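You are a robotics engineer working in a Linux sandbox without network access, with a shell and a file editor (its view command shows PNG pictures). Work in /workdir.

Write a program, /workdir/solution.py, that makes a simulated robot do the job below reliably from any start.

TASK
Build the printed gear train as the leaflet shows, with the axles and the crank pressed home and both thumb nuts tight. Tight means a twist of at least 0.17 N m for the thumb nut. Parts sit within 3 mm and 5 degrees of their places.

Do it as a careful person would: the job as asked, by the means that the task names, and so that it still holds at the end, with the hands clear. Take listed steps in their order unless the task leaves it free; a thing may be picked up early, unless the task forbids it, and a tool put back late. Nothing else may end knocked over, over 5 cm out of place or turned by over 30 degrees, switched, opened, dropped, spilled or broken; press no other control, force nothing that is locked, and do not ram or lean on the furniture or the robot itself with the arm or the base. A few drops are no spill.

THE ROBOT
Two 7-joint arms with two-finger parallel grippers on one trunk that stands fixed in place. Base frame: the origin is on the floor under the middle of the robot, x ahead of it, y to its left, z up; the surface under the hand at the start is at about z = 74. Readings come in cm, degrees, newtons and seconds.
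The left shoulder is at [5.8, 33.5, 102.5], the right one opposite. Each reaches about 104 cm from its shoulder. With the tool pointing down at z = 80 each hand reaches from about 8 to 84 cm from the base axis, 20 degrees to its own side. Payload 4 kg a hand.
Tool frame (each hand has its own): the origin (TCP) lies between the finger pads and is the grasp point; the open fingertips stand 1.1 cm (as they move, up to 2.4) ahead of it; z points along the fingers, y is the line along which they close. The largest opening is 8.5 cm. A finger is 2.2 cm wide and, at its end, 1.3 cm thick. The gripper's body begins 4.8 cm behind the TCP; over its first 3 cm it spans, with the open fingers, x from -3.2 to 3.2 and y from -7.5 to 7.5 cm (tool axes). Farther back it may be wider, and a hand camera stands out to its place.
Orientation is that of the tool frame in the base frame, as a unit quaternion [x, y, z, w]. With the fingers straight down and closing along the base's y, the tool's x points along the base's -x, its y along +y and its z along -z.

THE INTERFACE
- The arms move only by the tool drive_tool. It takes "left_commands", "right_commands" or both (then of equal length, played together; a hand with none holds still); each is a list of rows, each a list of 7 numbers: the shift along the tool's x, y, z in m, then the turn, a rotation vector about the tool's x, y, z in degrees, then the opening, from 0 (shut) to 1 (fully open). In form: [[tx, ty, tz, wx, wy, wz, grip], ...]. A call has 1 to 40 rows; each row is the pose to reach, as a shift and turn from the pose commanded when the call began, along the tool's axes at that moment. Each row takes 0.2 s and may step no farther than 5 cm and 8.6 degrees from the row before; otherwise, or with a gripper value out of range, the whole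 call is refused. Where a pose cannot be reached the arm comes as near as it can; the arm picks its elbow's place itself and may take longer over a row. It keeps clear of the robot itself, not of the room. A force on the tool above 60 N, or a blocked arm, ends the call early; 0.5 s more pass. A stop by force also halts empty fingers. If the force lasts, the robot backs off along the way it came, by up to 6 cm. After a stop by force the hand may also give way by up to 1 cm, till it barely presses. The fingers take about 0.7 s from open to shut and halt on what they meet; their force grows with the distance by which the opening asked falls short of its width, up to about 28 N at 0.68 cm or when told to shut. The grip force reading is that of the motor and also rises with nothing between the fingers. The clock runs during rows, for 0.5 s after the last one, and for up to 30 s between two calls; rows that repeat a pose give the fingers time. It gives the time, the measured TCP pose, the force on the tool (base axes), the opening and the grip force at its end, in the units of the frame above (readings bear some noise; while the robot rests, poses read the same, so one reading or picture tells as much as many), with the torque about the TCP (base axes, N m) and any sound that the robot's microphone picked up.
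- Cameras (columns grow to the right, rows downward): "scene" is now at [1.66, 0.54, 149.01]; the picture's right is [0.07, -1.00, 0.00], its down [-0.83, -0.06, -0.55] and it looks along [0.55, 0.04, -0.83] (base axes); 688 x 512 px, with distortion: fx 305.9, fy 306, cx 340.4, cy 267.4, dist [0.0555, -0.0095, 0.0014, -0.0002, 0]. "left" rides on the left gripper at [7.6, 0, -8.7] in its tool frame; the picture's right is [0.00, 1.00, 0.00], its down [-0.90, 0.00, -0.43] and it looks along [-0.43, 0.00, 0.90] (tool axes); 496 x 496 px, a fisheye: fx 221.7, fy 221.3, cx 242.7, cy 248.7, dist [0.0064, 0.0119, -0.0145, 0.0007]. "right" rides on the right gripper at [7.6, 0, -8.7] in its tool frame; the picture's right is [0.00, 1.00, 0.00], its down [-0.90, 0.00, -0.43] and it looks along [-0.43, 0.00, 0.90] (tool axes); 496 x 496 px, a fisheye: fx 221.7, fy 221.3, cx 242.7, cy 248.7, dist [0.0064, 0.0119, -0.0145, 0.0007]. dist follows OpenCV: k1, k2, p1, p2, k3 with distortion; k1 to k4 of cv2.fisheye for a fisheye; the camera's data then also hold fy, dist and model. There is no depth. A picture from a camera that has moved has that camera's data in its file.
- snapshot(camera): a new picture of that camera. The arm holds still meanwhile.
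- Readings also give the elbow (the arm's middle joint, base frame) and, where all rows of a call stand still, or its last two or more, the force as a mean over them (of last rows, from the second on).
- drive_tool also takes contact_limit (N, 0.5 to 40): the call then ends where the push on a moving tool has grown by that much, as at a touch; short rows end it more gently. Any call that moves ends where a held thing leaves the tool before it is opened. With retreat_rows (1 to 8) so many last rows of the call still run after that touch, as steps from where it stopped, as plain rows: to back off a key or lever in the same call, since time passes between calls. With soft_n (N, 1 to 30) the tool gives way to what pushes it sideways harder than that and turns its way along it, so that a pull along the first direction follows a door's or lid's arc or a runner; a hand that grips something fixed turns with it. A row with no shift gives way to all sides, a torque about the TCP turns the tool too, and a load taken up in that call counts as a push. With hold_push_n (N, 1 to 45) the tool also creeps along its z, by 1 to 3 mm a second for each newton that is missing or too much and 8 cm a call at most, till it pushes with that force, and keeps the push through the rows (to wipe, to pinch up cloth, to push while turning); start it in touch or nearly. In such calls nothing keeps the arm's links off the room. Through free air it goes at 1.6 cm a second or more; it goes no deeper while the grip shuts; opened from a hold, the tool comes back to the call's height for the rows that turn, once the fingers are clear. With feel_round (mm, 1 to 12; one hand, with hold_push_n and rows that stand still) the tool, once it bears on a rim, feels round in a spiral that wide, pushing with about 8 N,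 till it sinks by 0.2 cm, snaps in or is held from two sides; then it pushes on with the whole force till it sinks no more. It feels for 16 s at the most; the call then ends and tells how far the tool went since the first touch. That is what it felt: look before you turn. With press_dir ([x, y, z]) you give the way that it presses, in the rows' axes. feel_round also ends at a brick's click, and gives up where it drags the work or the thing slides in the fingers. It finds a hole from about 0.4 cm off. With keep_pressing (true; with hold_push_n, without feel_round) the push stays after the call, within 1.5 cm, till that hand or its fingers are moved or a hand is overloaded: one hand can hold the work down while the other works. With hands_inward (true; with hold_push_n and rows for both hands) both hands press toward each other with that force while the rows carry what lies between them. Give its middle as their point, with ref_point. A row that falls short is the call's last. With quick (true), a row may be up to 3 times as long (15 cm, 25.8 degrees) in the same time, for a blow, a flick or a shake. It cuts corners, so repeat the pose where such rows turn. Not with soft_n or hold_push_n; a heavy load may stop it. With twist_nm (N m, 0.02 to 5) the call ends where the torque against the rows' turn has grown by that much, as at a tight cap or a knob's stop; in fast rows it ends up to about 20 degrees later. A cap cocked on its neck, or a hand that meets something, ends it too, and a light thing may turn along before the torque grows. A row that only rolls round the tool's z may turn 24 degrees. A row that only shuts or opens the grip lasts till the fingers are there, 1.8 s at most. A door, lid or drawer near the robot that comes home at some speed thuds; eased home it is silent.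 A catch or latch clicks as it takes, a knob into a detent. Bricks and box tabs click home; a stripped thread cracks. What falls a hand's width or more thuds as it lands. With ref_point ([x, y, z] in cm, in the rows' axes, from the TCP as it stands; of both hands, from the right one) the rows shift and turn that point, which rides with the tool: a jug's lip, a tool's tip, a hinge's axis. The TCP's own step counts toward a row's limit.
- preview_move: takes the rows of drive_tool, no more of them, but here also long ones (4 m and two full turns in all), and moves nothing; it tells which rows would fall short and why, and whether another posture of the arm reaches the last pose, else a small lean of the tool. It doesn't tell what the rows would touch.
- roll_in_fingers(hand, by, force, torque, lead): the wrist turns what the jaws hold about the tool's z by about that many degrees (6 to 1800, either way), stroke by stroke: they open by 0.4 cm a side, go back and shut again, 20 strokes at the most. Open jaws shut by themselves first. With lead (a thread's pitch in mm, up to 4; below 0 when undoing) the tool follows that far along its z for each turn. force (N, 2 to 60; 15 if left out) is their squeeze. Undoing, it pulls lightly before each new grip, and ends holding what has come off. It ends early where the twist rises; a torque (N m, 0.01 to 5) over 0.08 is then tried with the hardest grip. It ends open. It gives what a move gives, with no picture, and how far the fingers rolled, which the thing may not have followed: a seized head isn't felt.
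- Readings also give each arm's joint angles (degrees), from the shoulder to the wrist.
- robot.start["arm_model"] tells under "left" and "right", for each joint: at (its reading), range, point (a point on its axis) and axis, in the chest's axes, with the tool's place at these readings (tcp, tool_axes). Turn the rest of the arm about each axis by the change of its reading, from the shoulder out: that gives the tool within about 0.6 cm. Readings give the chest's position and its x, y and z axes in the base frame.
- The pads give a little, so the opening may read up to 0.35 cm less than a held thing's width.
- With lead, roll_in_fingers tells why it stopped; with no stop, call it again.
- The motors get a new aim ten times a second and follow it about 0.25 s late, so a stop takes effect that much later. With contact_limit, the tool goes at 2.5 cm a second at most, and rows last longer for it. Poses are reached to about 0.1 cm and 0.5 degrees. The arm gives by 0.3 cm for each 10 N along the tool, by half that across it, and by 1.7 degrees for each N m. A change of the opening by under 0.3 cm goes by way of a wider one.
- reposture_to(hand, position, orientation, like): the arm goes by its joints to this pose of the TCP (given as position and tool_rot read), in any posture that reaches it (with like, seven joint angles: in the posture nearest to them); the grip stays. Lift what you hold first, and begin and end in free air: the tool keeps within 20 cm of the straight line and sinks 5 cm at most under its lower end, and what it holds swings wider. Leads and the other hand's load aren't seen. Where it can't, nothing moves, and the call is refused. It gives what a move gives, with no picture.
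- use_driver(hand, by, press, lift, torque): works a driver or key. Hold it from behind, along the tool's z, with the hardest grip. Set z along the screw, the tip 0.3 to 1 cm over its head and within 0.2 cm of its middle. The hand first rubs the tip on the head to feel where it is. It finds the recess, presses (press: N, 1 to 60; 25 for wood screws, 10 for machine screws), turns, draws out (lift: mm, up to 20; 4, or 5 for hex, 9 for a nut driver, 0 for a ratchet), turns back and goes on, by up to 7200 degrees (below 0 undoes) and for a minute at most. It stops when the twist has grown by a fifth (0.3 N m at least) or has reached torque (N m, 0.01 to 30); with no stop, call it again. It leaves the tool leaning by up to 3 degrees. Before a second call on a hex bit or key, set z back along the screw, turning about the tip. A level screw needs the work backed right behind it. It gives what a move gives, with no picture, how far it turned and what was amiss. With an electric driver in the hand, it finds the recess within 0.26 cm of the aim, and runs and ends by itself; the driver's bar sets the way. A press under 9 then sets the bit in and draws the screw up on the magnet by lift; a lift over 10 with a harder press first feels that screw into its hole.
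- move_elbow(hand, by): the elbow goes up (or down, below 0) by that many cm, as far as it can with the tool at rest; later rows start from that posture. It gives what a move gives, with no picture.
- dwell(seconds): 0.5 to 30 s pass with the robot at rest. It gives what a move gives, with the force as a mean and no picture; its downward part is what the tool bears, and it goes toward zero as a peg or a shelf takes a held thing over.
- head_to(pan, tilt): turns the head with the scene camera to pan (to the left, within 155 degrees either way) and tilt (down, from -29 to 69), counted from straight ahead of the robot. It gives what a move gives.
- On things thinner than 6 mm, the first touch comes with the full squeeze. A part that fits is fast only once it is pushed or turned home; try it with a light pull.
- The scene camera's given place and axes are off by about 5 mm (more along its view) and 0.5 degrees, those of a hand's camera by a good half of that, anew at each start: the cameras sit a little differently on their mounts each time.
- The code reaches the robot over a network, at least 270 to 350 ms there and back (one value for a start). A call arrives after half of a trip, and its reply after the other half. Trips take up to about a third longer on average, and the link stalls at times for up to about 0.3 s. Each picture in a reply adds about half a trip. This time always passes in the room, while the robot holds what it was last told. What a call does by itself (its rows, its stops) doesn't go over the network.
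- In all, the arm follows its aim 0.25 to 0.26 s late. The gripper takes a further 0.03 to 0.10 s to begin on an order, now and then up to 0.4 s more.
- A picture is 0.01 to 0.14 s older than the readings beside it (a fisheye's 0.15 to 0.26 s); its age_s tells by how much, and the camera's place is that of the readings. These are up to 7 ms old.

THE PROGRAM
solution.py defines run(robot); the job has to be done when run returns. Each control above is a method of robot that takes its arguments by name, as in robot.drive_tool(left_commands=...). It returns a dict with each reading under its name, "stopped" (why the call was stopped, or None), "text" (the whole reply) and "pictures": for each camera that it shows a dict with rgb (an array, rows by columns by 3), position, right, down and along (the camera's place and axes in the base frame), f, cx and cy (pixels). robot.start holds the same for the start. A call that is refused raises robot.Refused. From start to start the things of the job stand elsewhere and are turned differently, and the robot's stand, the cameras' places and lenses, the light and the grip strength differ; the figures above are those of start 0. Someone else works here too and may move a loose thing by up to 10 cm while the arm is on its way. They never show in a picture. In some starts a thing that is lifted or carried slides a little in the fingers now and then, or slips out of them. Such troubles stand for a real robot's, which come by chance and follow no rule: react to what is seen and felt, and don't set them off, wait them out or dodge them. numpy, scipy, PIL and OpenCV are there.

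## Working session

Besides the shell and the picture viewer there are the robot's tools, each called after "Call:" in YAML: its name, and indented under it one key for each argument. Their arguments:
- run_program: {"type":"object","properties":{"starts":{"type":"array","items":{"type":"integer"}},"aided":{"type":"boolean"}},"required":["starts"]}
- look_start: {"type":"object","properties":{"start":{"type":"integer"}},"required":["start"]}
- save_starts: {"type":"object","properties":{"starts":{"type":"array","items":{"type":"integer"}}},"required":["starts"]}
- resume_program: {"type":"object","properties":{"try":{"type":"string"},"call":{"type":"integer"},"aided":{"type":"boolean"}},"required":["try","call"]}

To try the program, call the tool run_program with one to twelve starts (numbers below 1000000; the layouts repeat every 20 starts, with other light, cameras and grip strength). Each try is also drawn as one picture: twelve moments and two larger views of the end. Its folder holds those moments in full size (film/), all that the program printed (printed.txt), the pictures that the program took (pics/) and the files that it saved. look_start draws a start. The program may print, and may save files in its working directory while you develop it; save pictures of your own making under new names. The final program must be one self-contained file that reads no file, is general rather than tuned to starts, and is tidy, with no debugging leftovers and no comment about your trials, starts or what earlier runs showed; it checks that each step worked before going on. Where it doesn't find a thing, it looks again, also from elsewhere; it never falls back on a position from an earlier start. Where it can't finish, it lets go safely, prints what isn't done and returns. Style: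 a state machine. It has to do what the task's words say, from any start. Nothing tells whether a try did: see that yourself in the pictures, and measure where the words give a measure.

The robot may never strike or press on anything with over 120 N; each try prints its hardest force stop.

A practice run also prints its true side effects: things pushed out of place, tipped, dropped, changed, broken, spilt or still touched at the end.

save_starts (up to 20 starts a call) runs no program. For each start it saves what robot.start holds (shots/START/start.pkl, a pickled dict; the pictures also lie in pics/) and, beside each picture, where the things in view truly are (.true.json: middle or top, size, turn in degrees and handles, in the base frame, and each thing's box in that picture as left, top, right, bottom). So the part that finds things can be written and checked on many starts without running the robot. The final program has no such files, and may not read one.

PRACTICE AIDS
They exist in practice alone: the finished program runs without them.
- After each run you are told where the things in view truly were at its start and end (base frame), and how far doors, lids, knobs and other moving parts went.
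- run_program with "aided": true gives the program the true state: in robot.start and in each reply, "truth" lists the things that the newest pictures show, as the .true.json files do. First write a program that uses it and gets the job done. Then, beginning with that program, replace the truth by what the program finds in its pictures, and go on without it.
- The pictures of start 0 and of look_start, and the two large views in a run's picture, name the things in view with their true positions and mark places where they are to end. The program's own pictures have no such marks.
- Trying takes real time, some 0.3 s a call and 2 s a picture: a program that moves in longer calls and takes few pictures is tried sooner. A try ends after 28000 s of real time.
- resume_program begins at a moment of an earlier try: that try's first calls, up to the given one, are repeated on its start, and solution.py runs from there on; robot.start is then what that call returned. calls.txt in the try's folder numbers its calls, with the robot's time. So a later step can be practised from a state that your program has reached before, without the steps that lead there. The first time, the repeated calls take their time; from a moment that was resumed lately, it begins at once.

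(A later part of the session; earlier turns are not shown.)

```bash
cd /workdir && cat src/10_head.py src/15_shapes.py src/20_view.py src/25_parts.py
```

```text
import copy
from contextlib import suppress
from functools import lru_cache
from itertools import chain, permutations, product
from typing import NamedTuple

import cv2
import numpy as np
from scipy.ndimage import gaussian_filter1d, maximum_filter1d
from scipy.optimize import least_squares
from scipy.spatial.transform import Rotation as Rot

UP = np.array([0.0, 0.0, 1.0])
DOWN = Rot.from_quat([0, 1, 0, 0])
OVER = Rot.from_quat([1, 0, 0, 0])
CAMERA_IN_TOOL = np.array([7.6, 0.0, -8.7])


def spin(degrees):
    return Rot.from_euler("z", degrees, degrees=True)


def facing(yaw, pitch=0.0):
    """Tool orientation: fingers down, turned by yaw, then leant toward the camera's side by pitch."""
    return spin(yaw) * Rot.from_euler("y", -pitch, degrees=True) * DOWN


def swing(a, b):
    """The least rotation that takes the direction a to the direction b."""
    axis = np.cross(a, b)
    size = np.linalg.norm(axis)
    if size < 1e-9:
        return Rot.from_rotvec([0.0 if np.dot(a, b) > 0 else np.pi, 0, 0])
    return Rot.from_rotvec(axis / size * np.arctan2(size, np.dot(a, b)))


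def bearing(v):
    return float(np.degrees(np.arctan2(v[1], v[0])))


def wrap(degrees):
    return (degrees + 180.0) % 360.0 - 180.0


def at(point, z):
    return np.array([point[0], point[1], z], float)


def tip_length(width):
    """How far the fingertips stand ahead of the TCP at this opening."""
    return float(np.sqrt(5.71 ** 2 - (width / 2 - 0.49) ** 2) - 3.27)


class Trouble(Exception):
    """A step did not work out."""


class Lost(Trouble):
    """A part is not where it was thought to be."""


class Absent(Lost):
    """A close look does not show the part at the place that it was given."""


class Slipped(Lost):
    """The held part has left the fingers."""


class Slid(Trouble):
    """The held part has shifted in the fingers."""


class Misplaced(Trouble):
    """A part that was let go is not on its seat."""


class OutOfReach(Trouble):
    """The arm fell short of a pose."""


class Pose:
    """A place and an orientation."""

    def __init__(self, p, r=Rot.identity()):
        self.p, self.r = np.array(p, float), r

    def __call__(self, points):
        return np.asarray(points, float) @ self.r.as_matrix().T + self.p

    def __mul__(self, other):
        return Pose(self(other.p), self.r * other.r)

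    def inverse(self):
        back = self.r.inv()
        return Pose(-back.apply(self.p), back)

    def nudged(self, twist, pivot=(0, 0, 0)):
        """Shifted by twist[:3] and turned by twist[3:] (degrees) about a point of its own."""
        turn, centre = Rot.from_rotvec(twist[3:], degrees=True), self(pivot)
        return Pose(centre + twist[:3] + turn.apply(self.p - centre), turn * self.r)

    axis = property(lambda self: self.r.apply(UP))
    tilt = property(lambda self: float(np.degrees(np.arccos(np.clip(self.axis[2], -1, 1)))))
    yaw = property(lambda self: bearing(self.r.apply([1, 0, 0])))


def box(low, high, count=2):
    """A grid of points that fills a box."""
    axes = [np.linspace(a, b, n) for a, b, n in zip(low, high, np.broadcast_to(count, 3))]
    return np.stack(np.meshgrid(*axes), -1).reshape(-1, 3)


def circle(radius, z=0.0, x=0.0, count=24):
    angle = np.arange(count) * 2 * np.pi / count
    return np.column_stack([x + radius * np.cos(angle), radius * np.sin(angle), np.full(count, float(z))])


def rod(radius, bottom, top, x=0.0):
    return np.vstack([circle(radius, bottom, x), circle(radius, top, x)])


def gripper_boxes(width):
    """The gripper as boxes in the tool frame: fingers, their links, body, wrist and camera."""
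    half, tip = width / 2, tip_length(width)
    boxes = []
    for side in (1, -1):
        boxes += [((-1.1, side * half, tip - 3.8), (1.1, side * (half + 1.35), tip)),
                  ((-1.4, side * (half + 0.3), tip - 5.5), (1.4, side * (half + 3.0), tip - 3.0)),
                  ((-1.9, side * 1.3, -6.0), (1.9, side * min(7.5, half + 4.0), tip - 5.0))]
    return boxes + [((-3.2, -5.5, -8.0), (3.2, 5.5, -4.8)),
                    ((-4.6, -4.6, -30.0), (4.6, 4.6, -9.0)),
                    ((4.0, -2.2, -12.5), (10.0, 2.2, -7.6))]


class View:
    """A picture from a hand's fisheye camera, together with that camera."""

    def __init__(self, picture, hand):
        self.rgb = np.asarray(picture["rgb"], np.uint8)
        self.hand = hand
        self.dist = np.array(picture["dist"], float)
        self.focal = np.array([picture["f"], picture["fy"]], float)
        self.centre = np.array([picture["cx"], picture["cy"]], float)
        self.given = (np.array(picture["position"], float),
                      np.array([picture["right"], picture["down"], picture["along"]], float))
        self.tool = hand.pose
        self.remount(hand.mount)
        self.valid = self.clear_area(hand.width)
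        self.grey = self.grey_level()

    def remount(self, mount):
        """Applies a correction of the camera's seat: a shift and a turn in the camera's own axes."""
        origin, axes = self.given
        self.origin = origin - self.hand.bias + mount[:3] @ axes
        self.axes = Rot.from_rotvec(mount[3:], degrees=True).as_matrix().T @ axes

    def project(self, points):
        q, k = (np.asarray(points, float) - self.origin) @ self.axes.T, self.dist
        r = np.hypot(q[..., 0], q[..., 1]) + 1e-12
        angle = np.minimum(np.arctan2(r, q[..., 2]), 1.4)
        t = angle * angle
        scale = angle * (1 + t * (k[0] + t * (k[1] + t * (k[2] + t * k[3])))) / r
        return self.centre + self.focal * q[..., :2] * scale[..., None]

    def clear_area(self, width):
        """The pixels that are inside the lens's circle and not covered by the gripper."""
        rows, columns = self.rgb.shape[:2]
        valid = cv2.circle(np.zeros((rows, columns), np.uint8), (columns // 2, rows // 2), rows // 2 - 8, 1, -1)
        half, tip = width / 2, tip_length(width)
        covers = [((-3.2, y, -8.0), (3.2, y + 4, -6.0)) for y in range(-18, 18, 4)]
        for side in (1, -1):
            covers += [((-1.1, side * half, tip - 4.0), (1.0, side * (half + 1.5), tip - 0.1)),
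                       ((-1.1, side * half, tip - 7.0), (1.3, side * (half + 4.5), tip - 3.0)),
                       ((-1.1, side * (half + 3), -8.0), (2.0, side * 14, tip - 5.0))]
        for low, high in covers:
            corners = self.project(self.tool(box(low, high, 3)))
            cv2.fillConvexPoly(valid, cv2.convexHull(np.round(corners).astype(np.int32)), 0)
        return cv2.erode(valid, np.ones((3, 3), np.uint8)) > 0

    def grey_level(self):
        """The colour that the grey table has in this picture."""
        pixels = self.rgb[::3, ::3][self.valid[::3, ::3]].astype(np.float32)
        top = pixels.max(1)
        pale = pixels[(top > 95) & (top < 250) & (top - pixels.min(1) < 0.33 * top)]
        return np.median(pale, 0) if len(pale) > 50 else np.full(3, 180, np.float32)

    def without(self, solids):
        """The same view with the pixels that these solids cover left out."""
        covered = np.zeros(self.valid.shape, np.uint8)
        for solid in solids:
            cv2.fillConvexPoly(covered, cv2.convexHull(np.round(self.project(solid)).astype(np.int32)), 1)
        view = copy.copy(self)
        view.valid = self.valid & (cv2.dilate(covered, np.ones((5, 5), np.uint8)) == 0)
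        return view

    def sees(self, points):
        uv = np.clip(np.round(self.project(points)), 0, np.subtract(self.valid.shape[::-1], 1)).astype(int)
        return self.valid[uv[..., 1], uv[..., 0]]

    def balanced(self, window=np.s_[:, :]):
        """Colours in units of the table's grey."""
        return self.rgb[window].astype(np.float32) / self.grey

    def sample(self, uv, image=None):
        uv = np.asarray(uv, np.float32)
        return cv2.remap(self.balanced() if image is None else image, uv[..., 0], uv[..., 1], cv2.INTER_CUBIC)

    def pixel_size(self, point):
        return float(np.linalg.norm(point - self.origin) / self.focal[0])


TABLE = 74.0
PLATE, AXLE_TOP, STUD_TOP = 1.95, 6.75, 7.9
AXLE_X = [(i - 2) * 3.75 for i in range(5)]
STUD_X = [-12.0, 12.0]


class Hold(NamedTuple):
    """Where the fingers can hold a part: their tips `height` above its underside and at `x` along it,
    closing across it within `slack` degrees."""

    width: float
    height: float
    x: float = 0.0
    slack: float = 90.0
    for_fitting: bool = True


class Part:
    """A part, modelled about the middle of its underside, with its seat on the base and its present pose.

    It goes down on (or, an axle, into) something whose top is `entry` above the table. It is carried with
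    `leeway` under it, for it may slide in the fingers. Its `trail` lists where to look for it once it is lost."""

    def __init__(self, kind, name, colour, painted, holds, x, z, entry, unpainted=(), middle=None):
        self.kind, self.name, self.colour, self.holds, self.entry = kind, name, colour, holds, entry
        self.painted, self.solids = painted, [*painted, *unpainted]
        self.seat = Pose([x, 0, z])
        self.points = np.vstack(self.solids)
        self.height = float(self.points[:, 2].max())
        self.middle = np.array(middle or UP * self.height / 2)
        self.radius = float(np.linalg.norm(self.points - self.middle, axis=1).max())
        self.round = kind not in ("bridge", "crank")
        self.reversible = kind in ("axle", "spacer", "pillar", "nut")
        self.pressed = kind in ("axle", "crank")
        self.leeway = 2.0 if kind == "bridge" else float(np.clip(np.vstack(painted)[:, 2].max() - holds[0].height + 0.2, 1.3, 4.5))
        self.pose, self.trail = None, []
        self.handled = self.entered = self.felt_home = self.fitted = False

    def resting(self, xy, rotation):
        """The pose in which it rests on the table, turned this way, with its middle over xy."""
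        pose = Pose(at(xy, 0) - at(rotation.apply(self.middle), 0), rotation)
        return Pose(pose.p + UP * (TABLE - pose(self.points)[:, 2].min()), rotation)


def parts_in_order():
    """The parts in the leaflet's order."""
    def tube(kind, name, colour, height, grip, x, entry):
        return Part(kind, name, colour, [rod(0.8, 0, height)], [Hold(1.6, grip)], x, PLATE, entry)

    def double_gear(colour, i):
        return Part("gear", f"{colour} gear", colour, [rod(2.52, 0, 0.8), rod(1.3, 0.8, 1.8)],
                    [Hold(2.92, 1.0), Hold(5.4, 0.15, for_fitting=False)], AXLE_X[i], PLATE + 0.9 * (i - 1), AXLE_TOP)

    return [
        *(Part("axle", f"axle {i + 1}", "steel", [rod(0.4, 0, 5.8)],
               [Hold(0.8, 1.5), Hold(0.8, 0.4, for_fitting=False), Hold(0.8, 4.0, for_fitting=False)], x, 0.95, PLATE)
          for i, x in enumerate(AXLE_X)),
        tube("spacer", "green spacer", "green", 0.9, 0.15, AXLE_X[2], AXLE_TOP),
        tube("spacer", "blue spacer", "blue", 1.8, 0.4, AXLE_X[3], AXLE_TOP),
        tube("spacer", "purple spacer", "purple", 2.7, 0.8, AXLE_X[4], AXLE_TOP),
        Part("pinion", "pinion", "red", [rod(1.3, 0, 0.9), rod(0.7, 0, 6.0)], [Hold(1.41, 2.6)],
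             AXLE_X[0], PLATE, AXLE_TOP),
        double_gear("yellow", 1), double_gear("green", 2), double_gear("blue", 3),
        Part("gear", "output gear", "purple", [rod(2.52, 0, 0.8), rod(0.9, 0.8, 1.0)], [Hold(5.4, 0.15)],
             AXLE_X[4], PLATE + 2.7, AXLE_TOP),
        *(tube("pillar", f"pillar {i + 1}", "black", 3.8, 1.5, x, STUD_TOP) for i, x in enumerate(STUD_X)),
        Part("bridge", "bridge", "orange", [box((x, -1.1, 0), (x + 2.62, 1.1, 0.8)) for x in np.arange(-13.1, 13, 2.62)],
             [Hold(2.2, -0.15, x, slack=1) for x in (0.0, -1.9, 1.9)], 0.0, PLATE + 3.8, STUD_TOP),
        *(Part("nut", f"thumb nut {i + 1}", "black", [rod(1.14, 0, 1.2)], [Hold(2.35, 0.25)], x, PLATE + 4.6, STUD_TOP)
          for i, x in enumerate(STUD_X)),
        Part("crank", "crank", "red", [rod(1.18, 0, 1.75), box((0, -0.7, 1.3), (3.6, 0.7, 1.7))],
             [Hold(2.4, 0.3, slack=16), Hold(0.85, 2.1, 3.0, for_fitting=False)], AXLE_X[0], PLATE + 4.9, PLATE + 6.0,
             unpainted=[rod(0.42, 1.7, 3.7, 3.0)], middle=(0.5, 0, 1.0))]
```

```bash
cd /workdir && cat src/30_fit.py
```

```text
HUES = {"red": (-25, 13, 0.33), "orange": (15, 29.3, 0.4), "yellow": (41, 65, 0.42),
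        "green": (85, 150, 0.27), "blue": (195, 238, 0.3), "purple": (245, 295, 0.27)}
X, Y, Z, ROLL, PITCH, YAW = np.eye(6)


def paint(colours, name):
    """How surely each pixel has the named colour, from 0 to 1."""
    hue, saturation, value = np.moveaxis(cv2.cvtColor(np.maximum(colours, 0), cv2.COLOR_RGB2HSV), -1, 0)
    if name == "black":
        lit = float(np.clip(np.percentile(value, 70), 0.65, 1.0))
        return np.clip((0.66 - value / lit) / 0.2, 0, 1) * (saturation * value < np.where(hue < 60, 0.2, 0.11))
    low, high, edge = HUES[name]
    not_wood = np.clip(4 * orangeness(colours) - 1.6, 0, 1) if name == "orange" else 1
    return np.clip(saturation / edge - 0.5, 0, 1) * ((hue - low) % 360 < high - low) * (value > 0.12) * not_wood


def blurred(image, sigma):
    return cv2.GaussianBlur(image, (0, 0), sigma)


def disc(size):
    return cv2.getStructuringElement(cv2.MORPH_ELLIPSE, (size, size))


def shifted(image, by):
    return cv2.warpAffine(image, np.column_stack([np.eye(2), by]), image.shape[1::-1])


class Patch:
    """The piece of a picture around a part, for comparing the part's outline with a model's."""

    FINE = 4

    def __init__(self, view, colour, points, margin):
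        self.view = view
        pixel = view.pixel_size(points.mean(0))
        uv, pad = view.project(points), margin / pixel + 3
        limit = view.valid.shape[::-1]
        self.corner = np.clip(uv.min(0) - pad, 0, np.subtract(limit, 2)).astype(int)
        end = np.clip(uv.max(0) + pad, self.corner + 2, limit).astype(int)
        window = np.s_[self.corner[1]:end[1], self.corner[0]:end[0]]
        self.valid = view.valid[window].astype(np.float32)
        self.seen = paint(view.balanced(window), colour).astype(np.float32) * self.valid
        contours = cv2.findContours((self.seen > 0.5).astype(np.uint8), cv2.RETR_EXTERNAL, cv2.CHAIN_APPROX_SIMPLE)[0]
        filled = cv2.drawContours(np.zeros(self.seen.shape, np.uint8), contours, -1, 1, -1)
        self.seen = np.maximum(self.seen, cv2.erode(filled, np.ones((3, 3), np.uint8)))
        self.blobs = cv2.connectedComponents(filled)[1]
        self.band = disc(2 * int(0.6 / pixel + 0.5) + 1)

    def draw(self, solids, pose):
        rows, columns = self.seen.shape
        canvas = np.zeros((rows * self.FINE, columns * self.FINE), np.uint8)
        for solid in solids:
            uv = ((self.view.project(pose(solid)) - self.corner + 0.5) * self.FINE - 0.5) * 16
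            cv2.fillConvexPoly(canvas, cv2.convexHull(np.round(uv).astype(np.int32)), 255, cv2.LINE_8, 4)
        return cv2.resize(canvas, (columns, rows), interpolation=cv2.INTER_AREA) * self.valid / 255

    def overlap(self, solids, pose):
        """Intersection over union of the model's outline and, close around it, the blobs that it touches."""
        model = self.draw(solids, pose) > 0.5
        seen = np.isin(self.blobs, np.setdiff1d(self.blobs[model], [0])) & (cv2.dilate(model * np.uint8(1), self.band) > 0)
        return float((model & seen).sum() / max((model | seen).sum(), 1))


def fit_outline(views, part, pose, freedoms, spread=None, reach=0.6):
    """Moves a part's model along the given freedoms till its outline matches the pictures.

    Returns the pose and the overlap in each view."""
    freedoms = np.array(freedoms, float)
    patches = [Patch(view, part.colour, pose(part.points), reach + 0.6) for view in views]
    pixel = np.mean([view.pixel_size(pose(part.middle)) for view in views])
    units = np.where(np.abs(freedoms[:, :3]).any(1), pixel, np.degrees(pixel / part.radius))
    stiffness = (units / spread) ** 2 * 0.6 if spread is not None else np.zeros(len(units))
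    x = np.zeros(len(units))

    def placed(values):
        return pose.nudged((values * units) @ freedoms, part.middle)

    def misfit(values, sigma):
        model = placed(values)
        return np.concatenate([blurred(p.draw(part.painted, model) - p.seen, sigma).ravel() for p in patches])

    sigma = max(1.0, 0.6 * reach / pixel)
    while True:
        for _ in range(3):
            error, probe = misfit(x, sigma), 0.5 * sigma
            slopes = np.array([misfit(x + probe * e, sigma) - misfit(x - probe * e, sigma)
                               for e in np.eye(len(x))]) / (2 * probe)
            normal = slopes @ slopes.T
            normal += np.diag(stiffness + 0.002 * normal.trace() / len(x) + 1e-6)
            step = np.clip(np.linalg.solve(normal, -slopes @ error - stiffness * x), -2 * sigma, 2 * sigma)
            x += step
            if np.abs(step).max() < 0.08 * sigma:
                break
        if sigma <= 1.0:
            return placed(x), [p.overlap(part.painted, placed(x)) for p in patches]
        sigma = max(1.0, sigma / 2)


class Rim:
    """Points on the edges of a flat face, with normals that point into the face."""

    def __init__(self, length, width, z, holes):
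        along, across = np.linspace(-0.47, 0.47, 36), np.linspace(-0.4, 0.4, 10)
        points, normals = [], []
        for s in (1, -1):
            points += [np.column_stack([along * length, 0 * along + s * width / 2, 0 * along + z]),
                       np.column_stack([0 * across + s * length / 2, across * width, 0 * across + z])]
            normals += [np.tile([0, -s, 0], (36, 1)), np.tile([-s, 0, 0], (10, 1))]
        self.outer = 92
        for x, radius in holes:
            points.append(circle(radius, z, x, 18))
            normals.append(circle(1.0, 0, 0, 18))
        self.points, self.normals = np.vstack(points), np.vstack(normals).astype(float)

    def measure(self, view, pose, shade, reach):
        """Where the picture shows these edges: which ones, their pixels and their normals in the picture."""
        points, normals = pose(self.points), pose.r.apply(self.normals)
        uv = view.project(points)
        tangent = view.project(points + 0.01 * np.cross(normals, pose.axis)) - uv
        n = tangent[:, ::-1] * [-1, 1] / np.linalg.norm(tangent, axis=1)[:, None]
        n *= np.sign(((view.project(points + 0.01 * normals) - uv) * n).sum(1))[:, None]
        span = max(1.5, reach / view.pixel_size(pose.p)) + 2
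        offsets = np.arange(-span, span + 0.01, 0.25)
        profiles = shade(view.sample(uv[:, None] + offsets[:, None] * n[:, None]))
        rise, offsets = gaussian_filter1d(profiles, 2.5, axis=1, order=1)[:, 7:-7] * 4, offsets[7:-7]
        peak = np.clip(rise.argmax(1), 1, len(offsets) - 2)
        before, top, after = (rise[np.arange(len(peak)), peak + d] for d in (-1, 0, 1))
        shift = offsets[peak] + 0.125 * (before - after) / np.minimum(before - 2 * top + after, -1e-6)
        sharp = ((view.origin - points) * normals).sum(1) > 0
        sharp[self.outer:] |= shade is brightness
        good = (top > before) & (top > after) & (top > 0.045) & sharp & view.sees(points)
        return good, (uv + shift[:, None] * n)[good], n[good]

    def misfit(self, view, pose, measured):
        good, uv, n = measured
        return ((view.project(pose(self.points[good])) - uv) * n).sum(1)

    def fit(self, views, pose, shade, freedoms, reaches, spread=3.0):
        """Returns the pose that matches the edges and how many edge points agree with it."""
        freedoms, x = np.array(freedoms, float), np.zeros(len(freedoms))
        for reach in reaches:
            found = [self.measure(view, pose.nudged(x @ freedoms), shade, reach) for view in views]

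            def residuals(values):
                moved = pose.nudged(values @ freedoms)
                return np.concatenate([self.misfit(v, moved, m) for v, m in zip(views, found)] + [0.3 * values / spread])

            result = least_squares(residuals, x, loss="cauchy", f_scale=max(0.3, 2 * reach), max_nfev=15)
            x = result.x
        return pose.nudged(x @ freedoms), int((np.abs(result.fun[:-len(x)]) < 0.6).sum())


def brightness(colours):
    return colours.mean(-1)


def orangeness(colours):
    return 1.6 * (colours[..., 0] - colours[..., 1])


def bridge_paint(colours):
    return paint(colours, "orange")


def whiteness(colours):
    return np.clip(colours.min(-1) - 0.55, 0, 0.75)


def oddness(colours):
    """1 where a picture shows something other than the bare table."""
    smooth = blurred(colours, 1.0)
    value = smooth.max(-1)
    slope = np.hypot(*np.gradient(np.log(value + 0.05)))
    return (value - smooth.min(-1) > 0.25 * value) | (value < 0.5) | (slope > 0.03)


def calibrate(hands, views, rim, base):
    """Finds how the cameras really sit on the hands from views of the base from all round.

    Returns the base's pose and the share of edge points that agree with it."""
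    x = np.concatenate([hand.mount for hand in hands] + [np.zeros(4)])
    spread = np.array(([0.4] * 3 + [0.5] * 3) * len(hands) + [3.0, 3.0, 0.15, 5.0])
    terms = [np.hstack([np.eye(3)[:, :2]] + [view.tool.r.as_matrix() * (view.hand is hand) for hand in hands])
             for view in views]
    offsets = np.concatenate([view.given[0] - view.tool(CAMERA_IN_TOOL) for view in views])
    bias = np.linalg.solve(sum(t.T @ t for t in terms) + 0.05 * np.eye(terms[0].shape[1]), np.vstack(terms).T @ offsets)
    for hand in hands:
        hand.bias = at(bias, 0)

    def settle(values):
        for view in views:
            view.remount(values[6 * hands.index(view.hand):][:6])
        return base.nudged(values[-4:] @ np.array([X, Y, Z, YAW]))

    for reach in (1.0, 0.6, 0.35, 0.2, 0.12):
        pose = settle(x)
        found = [rim.measure(view, pose, brightness, reach) for view in views]

        def residuals(values):
            moved = settle(values)
            return np.concatenate([rim.misfit(v, moved, m) for v, m in zip(views, found)] + [0.3 * values / spread])

        result = least_squares(residuals, x, loss="cauchy", f_scale=max(0.3, 2 * reach), max_nfev=15)
        x = result.x
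    for i, hand in enumerate(hands):
        hand.mount = x[6 * i:][:6]
    return settle(x), float(np.mean(np.abs(result.fun[:-len(x)]) < 0.6))


class Grid:
    """Square cells on a level above the table, for top views and for heights."""

    def __init__(self, cell, low, high):
        self.cell, self.low = cell, np.array(low, float)
        self.xy = np.stack(np.meshgrid(*(np.arange(a, b, cell) for a, b in zip(low, high)), indexing="ij"), -1)
        self.shape = self.xy.shape[:2]

    def level(self, z):
        return np.dstack([self.xy, np.full(self.shape, z)])

    def index(self, points):
        cells = np.round((np.asarray(points)[..., :2] - self.low) / self.cell).astype(int)
        return tuple(np.clip(cells[..., i], 0, self.shape[i] - 1) for i in (0, 1))

    def footprint(self, points):
        mask = np.zeros(self.shape, np.uint8)
        corners = np.round((points[:, :2] - self.low)[:, ::-1] / self.cell * 16).astype(np.int32)
        return cv2.fillConvexPoly(mask, cv2.convexHull(corners), 1, cv2.LINE_8, 4) > 0

    def raised(self, heights, solids):
        """Raises the heights to those of the solids that stand over the cells."""
        for solid in solids:
            cells = self.footprint(solid)
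            heights[cells] = np.maximum(heights[cells], solid[:, 2].max() - TABLE)
        return heights

    def top_view(self, views, z, shade):
        """A shade of the level z seen from above, each cell taken from the nearest camera that sees it."""
        points = self.level(z)
        image, nearest = np.zeros(self.shape, np.float32), np.full(self.shape, np.inf)
        for view in views:
            distance = np.where(view.sees(points), np.linalg.norm(points - view.origin, axis=-1), np.inf)
            better = distance < nearest
            image[better] = view.sample(view.project(points), shade(view.balanced()).astype(np.float32))[better]
            nearest[better] = distance[better]
        return image

    def spots(self, image, radius):
        """The places where the image has a spot of about this radius."""
        size = radius / self.cell
        response = blurred(image, 0.6 * size) - blurred(image, 1.3 * size)
        window = np.ones((2 * int(1.5 * size) + 1,) * 2, np.uint8)
        return self.xy[(response == cv2.dilate(response, window)) & (response > 0.17)]

    def find_bar(self, image, length, width, within=True, front_only=False):
        """How much the best bright bar of this size with its middle in the given cells stands out, its place and its yaw."""
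        half = int((length / 2 + 2) / self.cell)
        u, v = np.mgrid[-half:half + 1, -half:half + 1] * self.cell
        best = (-1.0, None, 0.0)

        def attempt(yaw):
            c, s = np.cos(np.radians(yaw)), np.sin(np.radians(yaw))
            outside = np.maximum(np.abs(c * u + s * v) - length / 2, np.abs(c * v - s * u) - width / 2)
            outside[(c * v - s * u > 0) & front_only] = np.inf
            inner, ring = (outside < 0) & (outside > -1.2), (outside > 0) & (outside < 0.9)
            kernel = (inner / inner.sum() - ring / ring.sum()).astype(np.float32)
            score = cv2.filter2D(image, -1, kernel, borderType=cv2.BORDER_CONSTANT) * within
            return float(score.max()), self.xy.reshape(-1, 2)[score.argmax()], yaw

        for yaws in (np.arange(-180, 0, 4.0), np.arange(-3, 3.1, 1.0)):
            best = max((attempt(best[2] + yaw) for yaw in yaws), key=lambda found: found[0])
        return best


def axle_tops(views, centre, reach, least=0.59):
    """The bright, dark-rimmed end faces of axles at the height of centre and within reach of it, nearest first,
    each with its contrast."""
    grid = Grid(0.04, centre[:2] - reach - 0.6, centre[:2] + reach + 0.6)
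    points, total, count = grid.level(centre[2]), 0.0, 0.0
    u, v = np.mgrid[-12:13, -12:13] * grid.cell
    r, sector = np.hypot(u, v), np.floor(np.arctan2(u, v) * 3 / np.pi) % 6
    masks = [r < 0.27] + [(r > 0.32) & (r < 0.42) & (sector == i) for i in range(6)]
    for view in views:
        image, seen = view.sample(view.project(points)).min(-1), view.sees(points)
        means = np.array([cv2.filter2D(image, -1, (mask / mask.sum()).astype(np.float32)) for mask in masks])
        contrast = means[0] - 0.5 * (means[1:].mean(0) + means[1:].max(0))
        total, count = total + seen * np.tanh(contrast / 0.25), count + seen
    score, distance = total / np.maximum(count, 0.7 * len(views)), np.linalg.norm(points - centre, axis=-1)
    peaks = (score == cv2.dilate(score, np.ones((21, 21), np.uint8))) & (score > least) & (distance < reach)
    return sorted(zip(points[peaks], score[peaks]), key=lambda top: np.linalg.norm(top[0] - centre))


class Shafts:
    """What pictures show of a steel axle that lies near a point: a bright streak, two edges and a glint at its raised end."""

    LENGTH = 5.8
    ALONG = np.array([-0.2, -0.1, *np.linspace(0.05, 0.95, 9), 1.1, 1.2])
    WEIGHTS = np.where((ALONG > 0) & (ALONG < 1), 1 / 9, -0.15)

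    def __init__(self, views, point):
        self.views, self.sharp = views, [self.evidence(view, 1 / view.pixel_size(point)) for view in views]
        self.rough = [np.array([cv2.dilate(image, np.ones((3, 3), np.uint8)) for image in maps]) for maps in self.sharp]

    @staticmethod
    def evidence(view, unit):
        """For each of twelve directions, how well a shaft fits each pixel, and last how well a glint does."""
        colours, maps = np.sqrt(blurred(view.balanced(), 0.6)), []
        grey = np.clip(2.7 - 10 * np.ptp(colours, axis=-1) / colours.max(-1).clip(0.1), 0, 1) * view.valid
        for angle in np.arange(12) * np.pi / 12:
            axes = unit * np.array([[np.cos(angle), -np.sin(angle)], [np.sin(angle), np.cos(angle)]])
            smooth = sum(shifted(colours, axes @ [along, 0]) for along in np.linspace(-0.3, 0.3, 5)) / 5
            a, b, middle, d, e = (shifted(smooth, axes @ [0, across]) for across in np.linspace(-0.55, 0.55, 5))
            streak = (middle - np.maximum(b, d)).min(-1)
            edges = np.minimum(np.abs(a - b).max(-1), np.abs(e - d).max(-1))
            maps.append(grey * (np.clip(streak / 0.12, 0, 1) + np.clip(edges / 0.07, 0, 1)))
        around = np.max([shifted(colours[..., 2], unit * offset[:2]) for offset in circle(0.33, count=12)], axis=0)
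        glint = cv2.dilate(grey * np.clip((colours[..., 2] - around) / 0.06, 0, 1), np.ones((3, 3), np.uint8))
        return np.array(maps + [glint], np.float32)

    def score(self, evidence, feet, tips, glint=0.4):
        """About 1 or more where there is an axle between these ends."""
        total, count, leaning = 0.0, 0.0, np.clip((tips - feet)[:, 2] / 2, 0, 1)
        for view, maps in zip(self.views, evidence):
            start = view.project(feet)
            span = view.project(tips) - start
            pixels = np.round(start[:, None] + self.ALONG[:, None] * span[:, None])
            u, v = np.clip(pixels, 0, np.subtract(view.valid.shape[::-1], 1)).astype(int).T
            direction = np.round(np.arctan2(span[:, 1], span[:, 0]) * 12 / np.pi).astype(int) % 12
            weight = np.clip(np.linalg.norm(span, axis=1) / 40, 0, 1) ** 2
            total += weight * (self.WEIGHTS @ maps[direction, v, u] + glint * leaning * maps[-1, v[-3], u[-3]])
            count += weight * view.valid[v[2:-2], u[2:-2]].mean(0)
        return total / np.maximum(count + 0.5, 0.6 * len(self.views))

    def refined(self, foot, tip):
        """The best score near these ends, and the ends that have it."""
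        ends, random = np.array([foot, tip]), np.random.default_rng(0)
        for spread in (0.3, 0.3, 0.2, 0.2, 0.12, 0.12, 0.08, 0.05):
            trials = ends + random.normal(0, spread, (400, 2, 3))
            halves = trials - trials.mean(1, keepdims=True)
            trials += halves * (0.5 * self.LENGTH / np.linalg.norm(halves, axis=-1, keepdims=True) - 1)
            scores = self.score(self.sharp, trials[:, 0], trials[:, 1], glint=0.0)
            ends = trials[np.argsort(-scores)[:16]].mean(0)
        return float(self.score(self.sharp, ends[:1], ends[1:])[0]), ends

    def search(self, feet):
        """Scores and ends of the likeliest axles that have their lower end at one of these points."""
        starts, found = [], []
        for slope, count in ((0, 48), (12, 48), (24, 44), (38, 36), (55, 24)):
            for yaw in np.arange(count) * 360 / count:
                tips = feet + Rot.from_euler("ZY", [yaw, -slope], degrees=True).apply([self.LENGTH, 0, 0])
                scores = self.score(self.rough, feet, tips)
                starts += [(scores[i], feet[i], tips[i]) for i in np.argsort(-scores)[:3]]
        starts.sort(key=lambda start: -start[0])
        while starts and len(found) < 20:
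            _, foot, tip = starts[0]
            found.append(self.refined(foot, tip))
            starts = [start for start in starts if np.abs([start[1] - foot, start[2] - tip]).max() > 0.9]
        return found
```

```bash
cd /workdir && cat src/40_bench.py
```

```text
def slab(x0, x1, y0, y1, height):
    return box((x0, y0, 0), (x1, y1, height), (7, 2, 2))


class Bench:
    """What is known of the things on the table."""

    BASE = [slab(-13.7, 13.7, -4.2, 4.2, 1.0), slab(-13.2, 13.2, -3.0, 3.0, PLATE),
            *(rod(0.3, 0, STUD_TOP, x) for x in STUD_X)]
    RACK = [slab(-16.7, 16.7, -7.5, 1.9, 0.5), slab(-14.8, 3.2, -6.3, -3.9, 1.5),
            *(rod(radius, 0, 1.9, x) - [0, 5, 0] for x, radius in ((5.0, 0.3), (9.0, 0.3), (13.3, 0.7)))]
    RACK_HOLES = [(x, -5.1, 0.5) for x in (-13.0, -9.4, -5.8, -2.2, 1.4)]
    BASE_RIM = Rim(26.4, 6.0, PLATE, [(x, 0.39) for x in AXLE_X])
    RACK_RIM = Rim(33.4, 9.4, 0.5, [])
    BRIDGE_RIM = Rim(26.2, 2.2, 0.8, [(AXLE_X[0], 0.74), *((x, 0.43) for x in AXLE_X[1:]), *((x, 0.34) for x in STUD_X)])
    LEAFLET = [box((x, y - 1.5, 1.73 * y), (x + 7.1, y - 0.25, 1.73 * (y + 1.25)))
               for x in np.arange(-21.3, 21, 7.1) for y in np.arange(0, 15, 1.25)]
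    LEANS = {"spacer": [(90, 0)], "pillar": [(90, 0)], "nut": [(90, 0)], "pinion": [(98, 0)],
             "gear": [(180, 0), (141, 0), (90, 0)], "crank": [(28, 0), (90, 82), (90, -82), (153, 180)]}

    def __init__(self):
        self.parts = parts_in_order()
        self.grid = Grid(0.3, (12.0, -63.0), (90.0, 63.0))
        self.base = self.rack = None
        self.dismissed = []
        self.clutter = np.zeros(self.grid.shape, np.float32)
        self.bare = np.zeros(self.grid.shape, bool)

    def of_kind(self, kind):
        return [part for part in self.parts if part.kind == kind]

    def where(self, part):
        return self.base * part.seat if part.fitted or part.entered else part.pose

    def solids(self, but=()):
        """All known things as convex solids in the base frame."""
        things = [(self.base, self.BASE), (self.rack, self.RACK)]
        things += [(self.where(part), part.solids) for part in self.parts if part not in but]
        return [pose(solid) for pose, solids in things if pose is not None for solid in solids]

    def assembly(self):
        return [self.where(part)(solid) for part in self.parts if part.fitted for solid in part.solids]

    def find_base(self, views):
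        """Looks for the white plate, or the bridge on it: anywhere at first, later only where it can have been pushed to."""
        bridge = self.of_kind("bridge")[0]
        within = self.base is None or np.linalg.norm(self.grid.xy - self.base.p[:2], axis=-1) < 12
        level, shade, width = (bridge.seat.p[2] + 0.8, bridge_paint, 2.2) if bridge.fitted else (PLATE, whiteness, 6.0)
        score, xy, yaw = self.grid.find_bar(self.grid.top_view(views, TABLE + level, shade), 26.3, width, within)
        if score < (0.2 if self.base is None else 0.08):
            raise Lost("the base is not in view")
        ends = [Pose(at(xy, TABLE), spin(yaw + turn)) for turn in (0, 180)]
        if self.base is None:
            red = self.grid.top_view(views, TABLE + PLATE, lambda colours: paint(colours, "red"))
            mark = box((-8.5, -2.8, 0), (-6.5, -1.2, 0), 7)
            return max(ends, key=lambda pose: red[self.grid.index(pose(mark))].sum())
        return min(ends, key=lambda pose: abs(wrap(pose.yaw - self.base.yaw)))

    def follow_base(self, views, guesses=()):
        """Measures anew where the base stands, for it slides easily: by the bridge once that is on, else by its plate."""
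        bridge = self.of_kind("bridge")[0]
        marks = [(self.BRIDGE_RIM, orangeness, bridge.seat, [])] * bridge.fitted
        for rim, shade, seat, hiding in marks + [(self.BASE_RIM, brightness, Pose((0, 0, 0)), self.assembly())]:
            showing = [view.without(hiding) for view in views]
            pose, agreeing = rim.fit(showing, self.base * seat, shade, [X, Y, YAW], (0.25, 0.12, 0.1), [0.06, 0.06, 0.2])
            for guess in (self.base, *guesses):
                moved, count = rim.fit(showing, guess * seat, shade, [X, Y, YAW], (1.0, 0.6, 0.3, 0.15, 0.1), [0.5, 0.5, 2.0])
                if count > 1.25 * agreeing + 5:
                    pose, agreeing = moved, count
            if agreeing >= 10:
                self.base = pose * seat.inverse()
                return
        raise Lost("the base is not where it was")

    def find_loose(self, views):
        """Finds the parts that are not fitted yet, and what else is on the table."""
        loose = [part for part in self.parts if not part.fitted and not part.entered]
        bridge = self.of_kind("bridge")[0]
        if bridge in loose:
            bridge.pose = self.find_bridge(views)
        self.follow_rack(views)
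        for axle, hole in zip(self.of_kind("axle"), self.RACK_HOLES):
            if axle in loose and not axle.handled:
                axle.pose = Pose(self.rack(hole))
        self.search([part for part in loose if part.kind in self.LEANS or part.kind == "axle" and part.handled], views)
        for kind in ("pillar", "nut"):
            self.share([part for part in loose if part.kind == kind and not part.handled])
        self.map_clutter(views)

    def follow_rack(self, views):
        """The rack is first found by the bridge that lies on it, and later by its own edges."""
        bridge, middle = self.of_kind("bridge")[0], Pose((0, -2.8, 0))
        if self.rack is None and bridge.pose is None:
            raise Lost("the rack is not in view")
        if self.rack is None:
            self.rack = Pose(at(bridge.pose.p, TABLE), spin(bridge.pose.yaw))
            return
        near = nearest_views(views, self.rack.p, 6)
        pose, agreeing = self.RACK_RIM.fit(near, self.rack * middle, orangeness, [X, Y, YAW], (2.0, 1.2, 0.6, 0.3, 0.15))
        if agreeing > 80:
            self.rack = pose * middle.inverse()

    def share(self, twins):
        """Of parts that are alike, each goes to the seat nearer to it."""
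        def length(poses):
            return sum(np.sum((pose.p - self.base(twin.seat.p)) ** 2) for twin, pose in zip(twins, poses))

        if all(twin.pose for twin in twins):
            for twin, pose in zip(twins, min(permutations([twin.pose for twin in twins]), key=length)):
                twin.pose = pose

    def find_bridge(self, views):
        """The bridge lies on its rack, unless it has fallen."""
        bridge, found = self.of_kind("bridge")[0], []
        for height in (1.5, 0.0, 4.0, 7.0) if bridge.handled else (1.5,):
            score, xy, yaw = self.grid.find_bar(self.grid.top_view(views, TABLE + height + 0.8, bridge_paint), 26.2, 2.2)
            found.append((score, Pose(at(xy, TABLE + height), spin(yaw))))
        score, pose = max(found, key=lambda bar: bar[0])
        return self.measure_bridge(nearest_views(views, pose.p, 6), pose) if score > 0.3 else None

    def measure_bridge(self, views, pose):
        """The bridge's pose, with the big hole at its proper end."""
        bridge, freedoms = self.of_kind("bridge")[0], [X, Y, Z, YAW]
        if bridge.handled:
            freedoms += [ROLL, PITCH]
            pose = fit_outline(views, bridge, pose, [X, Y, Z, YAW, np.r_[0, 0, 0, pose.r.apply([0, 1, 0])]], reach=2.0)[0]
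        pose, agreeing = self.BRIDGE_RIM.fit(views, pose, orangeness, freedoms, (0.8, 0.4, 0.2, 0.1), 3.0 + 7 * bridge.handled)
        if agreeing < 30:
            raise Lost("the bridge is not where it was")
        ends, hole = [pose, pose * Pose((0, 0, 0), spin(180))], circle(0.58, 0.8, AXLE_X[0])[None]

        def redness(end):
            return np.mean([view.sample(view.project(end(hole)))[..., 0] for view in views if view.sees(end(hole)).all()] or [1.0])

        return min(ends, key=redness)

    def in_hand(self, part, view, held):
        """How the part sits in the fingers, in which it may have slid."""
        if part.kind == "axle":
            return held
        x, y, z = view.tool.r.as_matrix().T
        if part.kind == "bridge":
            freedoms = [np.r_[x, 0, 0, 0], np.r_[y, 0, 0, 0], np.r_[0, 0, 0, y], np.r_[0, 0, 0, z]]
            return view.tool.inverse() * self.BRIDGE_RIM.fit([view], view.tool * held, orangeness, freedoms, (0.5, 0.25, 0.1), 1.0)[0]
        pose, overlaps = fit_outline([view], part, view.tool * held, [np.r_[x, 0, 0, 0]], reach=0.3)
        seen = view.tool.inverse() * pose
        return seen if overlaps[0] > 0.7 and np.linalg.norm(seen.p - held.p) > 0.15 else held

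    def is_seated(self, part, view):
        """Whether the picture shows the part on its post and down on its seat."""
        seat = self.base * part.seat
        if part.kind == "bridge":
            pose, agreeing = self.BRIDGE_RIM.fit([view], seat, orangeness, [X, Y, Z, YAW], (0.6, 0.3, 0.1))
            self.last_check = (pose.p[2] - seat.p[2], agreeing)
            return agreeing > 20 and abs(pose.p[2] - seat.p[2]) < 0.3
        posts = [self.base(rod(0.4, part.seat.p[2] + part.height, AXLE_TOP, x)) for x in AXLE_X]
        view = view.without(posts[1:] if part.entry == AXLE_TOP and part.kind != "pinion" else [])
        fits = [fit_outline([view], part, Pose(seat.p + UP * lift, seat.r), [Z], reach=0.4) for lift in (0, 1.5, 3.5)]
        pose, overlaps = max(fits, key=lambda fit: fit[1][0] - 0.02 * abs(fit[0].p[2] - seat.p[2]))
        self.last_check = (pose.p[2] - seat.p[2], overlaps[0])
        least, slack = (0.35, 1.6) if part.kind == "spacer" else (0.55, 0.5)
        return overlaps[0] > least and -max(slack, 0.9) < pose.p[2] - seat.p[2] < slack

    def unhidden(self, part, views, point):
        """The views without the fitted things that stand before this point or look like the part."""
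        fitted = [other for other in self.parts if other.fitted]
        posts = [(x, STUD_TOP) for x in STUD_X] + [(other.seat.p[0], AXLE_TOP) for other in fitted if other.kind == "axle"]
        things = [(self.base(rod(0.3, z - 0.6, z, x)), "steel") for x, top in posts for z in np.arange(top, PLATE, -0.6)]
        things += [(self.where(other)(solid), other.colour) for other in fitted if other.kind != "axle" for solid in other.solids]
        return [view.without([solid for solid, colour in things if colour == part.colour
                              or np.linalg.norm(solid.mean(0) - view.origin) < np.linalg.norm(point - view.origin) - 1.1])
                for view in views]

    def examine(self, part, views, point):
        """Like match, but next to a known thing the part may also rest on it and lean in any way."""
        def fitted(pose, freedoms, reach=0.5):
            pose, overlaps = fit_outline(views, part, pose, freedoms, reach=reach)
            return pose, float(np.mean(overlaps))

        views, support = self.unhidden(part, views, point), self.support(part)
        resting, overlap = self.match(part, views, point)
        if not support[self.grid.footprint(point + circle(part.radius))].any():
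            return resting, overlap
        point = fitted(Pose(point - part.middle), [X, Y, Z], 1.5)[0](part.middle)
        starts = [Pose(point - turn.apply(part.middle), turn) for turn in all_turns(part)]
        patches = [Patch(view, part.colour, point + box(-np.ones(3), np.ones(3)) * part.radius, 0.5) for view in views]
        starts.sort(key=lambda pose: -sum(patch.overlap(part.painted, pose) for patch in patches))
        fits = [fitted(pose, [X, Y, Z, ROLL, PITCH, YAW], 0.7) for pose in [resting] + starts[:3 if part.round else 8]]
        free, best = max(fits, key=lambda fit: fit[1])
        free = self.right_way_up(part, views, free)
        if free.tilt < 12:
            upright = fitted(Pose(free.p, spin(free.yaw)), [X, Y, Z] + [YAW] * (not part.round), 0.3)
            free, best = upright if upright[1] > best - 0.02 else (free, best)
        points = free(part.points)
        lowest = points[:, 2].min() - TABLE
        borne = lowest > -0.45 and (points[:, 2] - TABLE - support[self.grid.index(points)]).min() < 0.6
        flat = self.grid.footprint(resting(part.points))
        possible = (self.heights([part], False)[flat] > 0).mean() < 0.3 and (part.reversible or resting.axis @ free.axis > -0.5)
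        if not borne or (possible and overlap > best - 0.03 + 0.1 * min(lowest, 0)):
            return resting, overlap
        return Pose(free.p - 0.5 * min(lowest, 0) * UP, free.r), best

    @staticmethod
    def right_way_up(part, views, pose):
        """Settles what the outline leaves open. A gear's upper side bears a pointer or a small wheel; the other is plain."""
        if part.kind != "gear":
            return pose * Pose(2 * part.middle, OVER) if part.reversible and pose.tilt > 90 else pose
        rings, vote = np.array([circle(radius, 0.4, 0, 60) for radius in (1.15, 1.4, 1.65)]), 0.0
        for view in views:
            toward = view.origin - pose.p
            front = pose.axis @ toward / np.linalg.norm(toward)
            points = pose(rings + 0.4 * np.sign(front) * UP)
            shades = brightness(view.sample(view.project(points)))[view.sees(points)]
            if len(shades) > 90:
                low, middle, high = np.percentile(shades, [3, 50, 97])
                vote += front * abs(front) * np.clip((high - low) / middle - 0.35, -0.2, 0.2)
        return pose if vote >= 0 else pose * Pose(0.8 * UP, OVER)

    def match(self, part, views, xy, reach=0.8):
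        """The resting pose near xy that explains the pictures best, and how well."""
        def fitted(rotations, freedoms):
            poses = [part.resting(xy, rotation) for rotation in rotations]
            if len(poses) > 1:
                patches = [Patch(view, part.colour, np.vstack([pose(part.points) for pose in poses]), 0.5) for view in views]
                poses.sort(key=lambda pose: -sum(patch.overlap(part.painted, pose) for patch in patches))
            fits = [fit_outline(views, part, pose, freedoms, reach=reach) for pose in poses[:2]]
            return max(((pose, float(np.mean(overlaps))) for pose, overlaps in fits), key=lambda fit: fit[1])

        turns = [spin(yaw) for yaw in range(0, 360, 30)]
        best = fitted(turns[:1], [X, Y]) if part.round else fitted(turns, [X, Y, YAW])
        xy = best[0](part.middle)
        for lean in self.LEANS[part.kind] if 0.25 < best[1] < 0.88 else []:
            other = fitted([turn * Rot.from_euler("YZ", lean, degrees=True) for turn in turns], [X, Y, YAW])
            best = other if other[1] > best[1] + 0.04 else best
        return best

    def search(self, parts, views):
        """Gives each of the parts the blob of its colour that matches it best, or no pose at all."""
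        found, matches = {}, []
        for part in parts:
            shape = (part.kind, part.colour, part.handled)
            if shape not in found:
                found[shape] = self.candidates(part, views)
            matches += [(score - self.doubt(part, pose(part.middle)), part, pose) for pose, score in found[shape] if score > 0.48]
        for part in parts:
            part.pose = None
        for score, part, pose in sorted(matches, key=lambda match: -match[0]):
            taken = [self.where(other)(other.middle) for other in self.parts
                     if other.colour == part.colour and other.pose and not other.fitted]
            if part.pose is None and all(np.linalg.norm((pose(part.middle) - point)[:2]) > 1.3 for point in taken):
                part.pose, part.score = pose, score

    def candidates(self, part, views):
        """Poses and overlaps for the blobs of a part's colour. One that has been handled may have fallen onto something."""
        grid, found = self.grid, []
        if part.kind == "axle":
            wide = part.pose is None or any(kind == "axle" for kind, _ in self.dismissed)
            offsets = [0] + list(circle(14, count=4)) * wide
            return [match for offset in offsets for match in self.stray_axles(part, views, part.trail[0] + offset, 11)]
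        alike = [self.where(other)(solid) for other in self.parts if other.fitted and other.colour == part.colour for solid in other.solids]
        views = [view.without(alike) for view in views]
        paints = [paint(view.balanced(), part.colour) for view in views]
        support = self.support(part)
        for height in (0.6, 2.4, 4.2, 6.0, 7.5) if part.handled else (0.6,):
            level = grid.level(TABLE + height)
            seen = [view.sees(level) for view in views]
            votes = sum(view.sample(view.project(level), image) * s for view, image, s in zip(views, paints, seen))
            for xy in grid.spots((votes / np.maximum(sum(seen), 1)).astype(np.float32), max(1.0, float(part.points[0, 0]))):
                point = at(xy, TABLE + height)
                showing = nearest_views(views, point, 4 if part.handled else 3)
                if showing and (height < 1 or support[grid.index(point)] > height - 2.5):
                    near = part.handled and (part.pose is None or np.linalg.norm(xy - part.trail[0][:2]) < 15)
                    found += [self.examine(part, showing, point)] if near else [self.match(part, showing, point)] * (height < 1)
        return found

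    def stray_axles(self, part, views, point, reach):
        """Poses and scores for an axle that has fallen near this point: it may lie, lean or stand."""
        def floor(points):
            return TABLE + heights[self.grid.index(points)]

        def on_floor(feet):
            return np.abs(floor(feet[..., None, :] + circle(0.5, count=8)) - feet[..., None, 2]).min(-1) < 0.1

        others = [self.where(other)(other.points) for other in self.of_kind("axle") if other is not part and self.where(other)]
        posts = others + [self.base(rod(0.3, PLATE, STUD_TOP, x)) for x in STUD_X]
        views = [view.without(posts) for view in nearest_views(views, point, 8)]
        if not views:
            return []
        heights, holes, shafts, found = self.heights([part], False), self.rack(self.RACK_HOLES), Shafts(views, point), []
        xy = Grid(0.35, point[:2] - reach, point[:2] + reach).xy.reshape(-1, 2)
        for score, ends in shafts.search(np.column_stack([xy, floor(xy) + 0.4])):
            line = np.linspace(*sorted(ends, key=lambda end: end[2]), 25)
            lowest, run = floor(line) + 0.4, np.linalg.norm((line - line[0])[:, :2], axis=1) + 1e-6
            under = np.where(lowest < line[:, 2] + 0.25, lowest, TABLE + 0.4)
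            start = under[1:3].min() if under[1:3].min() > line[0, 2] - 0.6 else line[0, 2] - 0.1
            resting = np.column_stack([line[:, :2], start + run * max(0.0, ((under - start) / run)[10:].max())])
            propped = abs(resting[-1, 2] - line[-1, 2]) < 1.4 and abs(resting[12, 2] - line[12, 2]) < 0.6
            if (line[:, 2] - lowest).min() < 0.7 and (line[:, 2] - lowest)[2:-2].min() > -0.6:
                foot, tip = (resting if propped else line)[[0, -1]]
                found.append((Pose(foot, swing(UP, tip - foot)), score / (1.4 if propped else 2)))
        for level in TABLE + np.array([0.0, 0.5, 1.0, 1.5, PLATE]):
            for top, contrast in axle_tops(views, at(point, level + part.height), reach, 0.3):
                foot = at(top, level)
                if on_floor(foot) or np.linalg.norm(holes - foot, axis=1).min() < 0.45:
                    found.append((Pose(foot), 1.2 * contrast))
            feet = Grid(0.2, point[:2] - reach, point[:2] + reach).level(level).reshape(-1, 3)
            scores = shafts.score(shafts.sharp, feet, feet + part.height * UP) * on_floor(feet)
            found.append((Pose(feet[scores.argmax()]), scores.max() / 1.2))
        return found

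    def doubt(self, part, point):
        """What speaks against a thing at this point being the part: its distance, and earlier closer looks."""
        dismissals = sum(kind == part.kind and np.linalg.norm(place[:2] - point[:2]) < 1.5 for kind, place in self.dismissed)
        distance = np.linalg.norm(point - self.base.p)
        return 0.002 * distance + 0.01 * max(0.0, distance - 45) + 0.2 * dismissals

    def odd_cells(self, views, known):
        """The cells in which the pictures show neither bare table nor one of the known solids."""
        odd = self.grid.top_view([view.without(known) for view in views], TABLE + 0.3, oddness) > 0.5
        odd = cv2.morphologyEx(odd.astype(np.uint8), cv2.MORPH_OPEN, np.ones((2, 2), np.uint8))
        return cv2.morphologyEx(odd, cv2.MORPH_CLOSE, disc(11))

    def find_leaflet(self, views):
        """The leaflet stands behind the rack and leans back. It is found by its lower edge; returns its solids."""
        behind = (np.abs(self.grid.xy - self.rack.p[:2] - [13, 0]) < [10, 30]).all(-1)
        odd = self.odd_cells(views, self.solids()).astype(np.float32)
        score, xy, yaw = self.grid.find_bar(odd, 42.6, 3.0, behind, front_only=True)
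        return [Pose(at(xy, TABLE), spin(yaw))(solid) for solid in self.LEAFLET if score > 0.4]

    def map_clutter(self, views):
        """Whatever is neither bare table nor a known thing is taken to be the higher the wider it is."""
        leaflet = self.find_leaflet(views)
        odd = self.odd_cells(views, self.solids() + leaflet)
        pieces = cv2.connectedComponents(odd)[1]
        floor = np.isin(pieces, pieces[0]) & (odd > 0) & (self.grid.xy[..., 0] < self.base.p[0])
        width = cv2.distanceTransform(odd, cv2.DIST_L2, 3) * self.grid.cell
        clutter = np.where((odd > 0) & ~floor, np.maximum(1.5, 2.2 * width), 0).astype(np.float32)
        for part in self.parts:
            if part.pose is not None and not part.fitted and part.kind != "bridge":
                own = self.grid.footprint(part.pose(part.points)).astype(np.uint8)
                clutter[cv2.dilate(own, disc(11)) > 0] = 0
        self.clutter, self.bare = self.grid.raised(clutter, leaflet), odd == 0

    def support(self, part):
        """How high the known things stand that the part could rest on, at or close to each cell."""
        return cv2.dilate(self.heights([part], False), np.ones((7, 7), np.uint8))

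    def heights(self, but=(), clutter=True):
        """How high things stand above each cell of the table."""
        return self.grid.raised(self.clutter * np.float32(clutter), self.solids(but))


def all_turns(part):
    """Orientations spread over all the ways in which a part can lie."""
    rings = [(0, 1), (30, 6), (60, 10), (90, 12)] + [(120, 10), (150, 6), (180, 1)] * (not part.reversible)
    return [Rot.from_euler("ZYZ", [360 * i / count, tilt, roll], degrees=True)
            for tilt, count in rings for i in range(count) for roll in ([0] if part.round else range(0, 360, 45))]


def nearest_views(views, point, count=3):
    """The views that show a point from nearest and most steeply."""
    showing = [view for view in views if view.sees(point + box((-2, -2, 0), (2, 2, 3))).all()]
    return sorted(showing, key=lambda view: np.linalg.norm((view.origin - point) * [1, 1, 0.4]))[:count]
```

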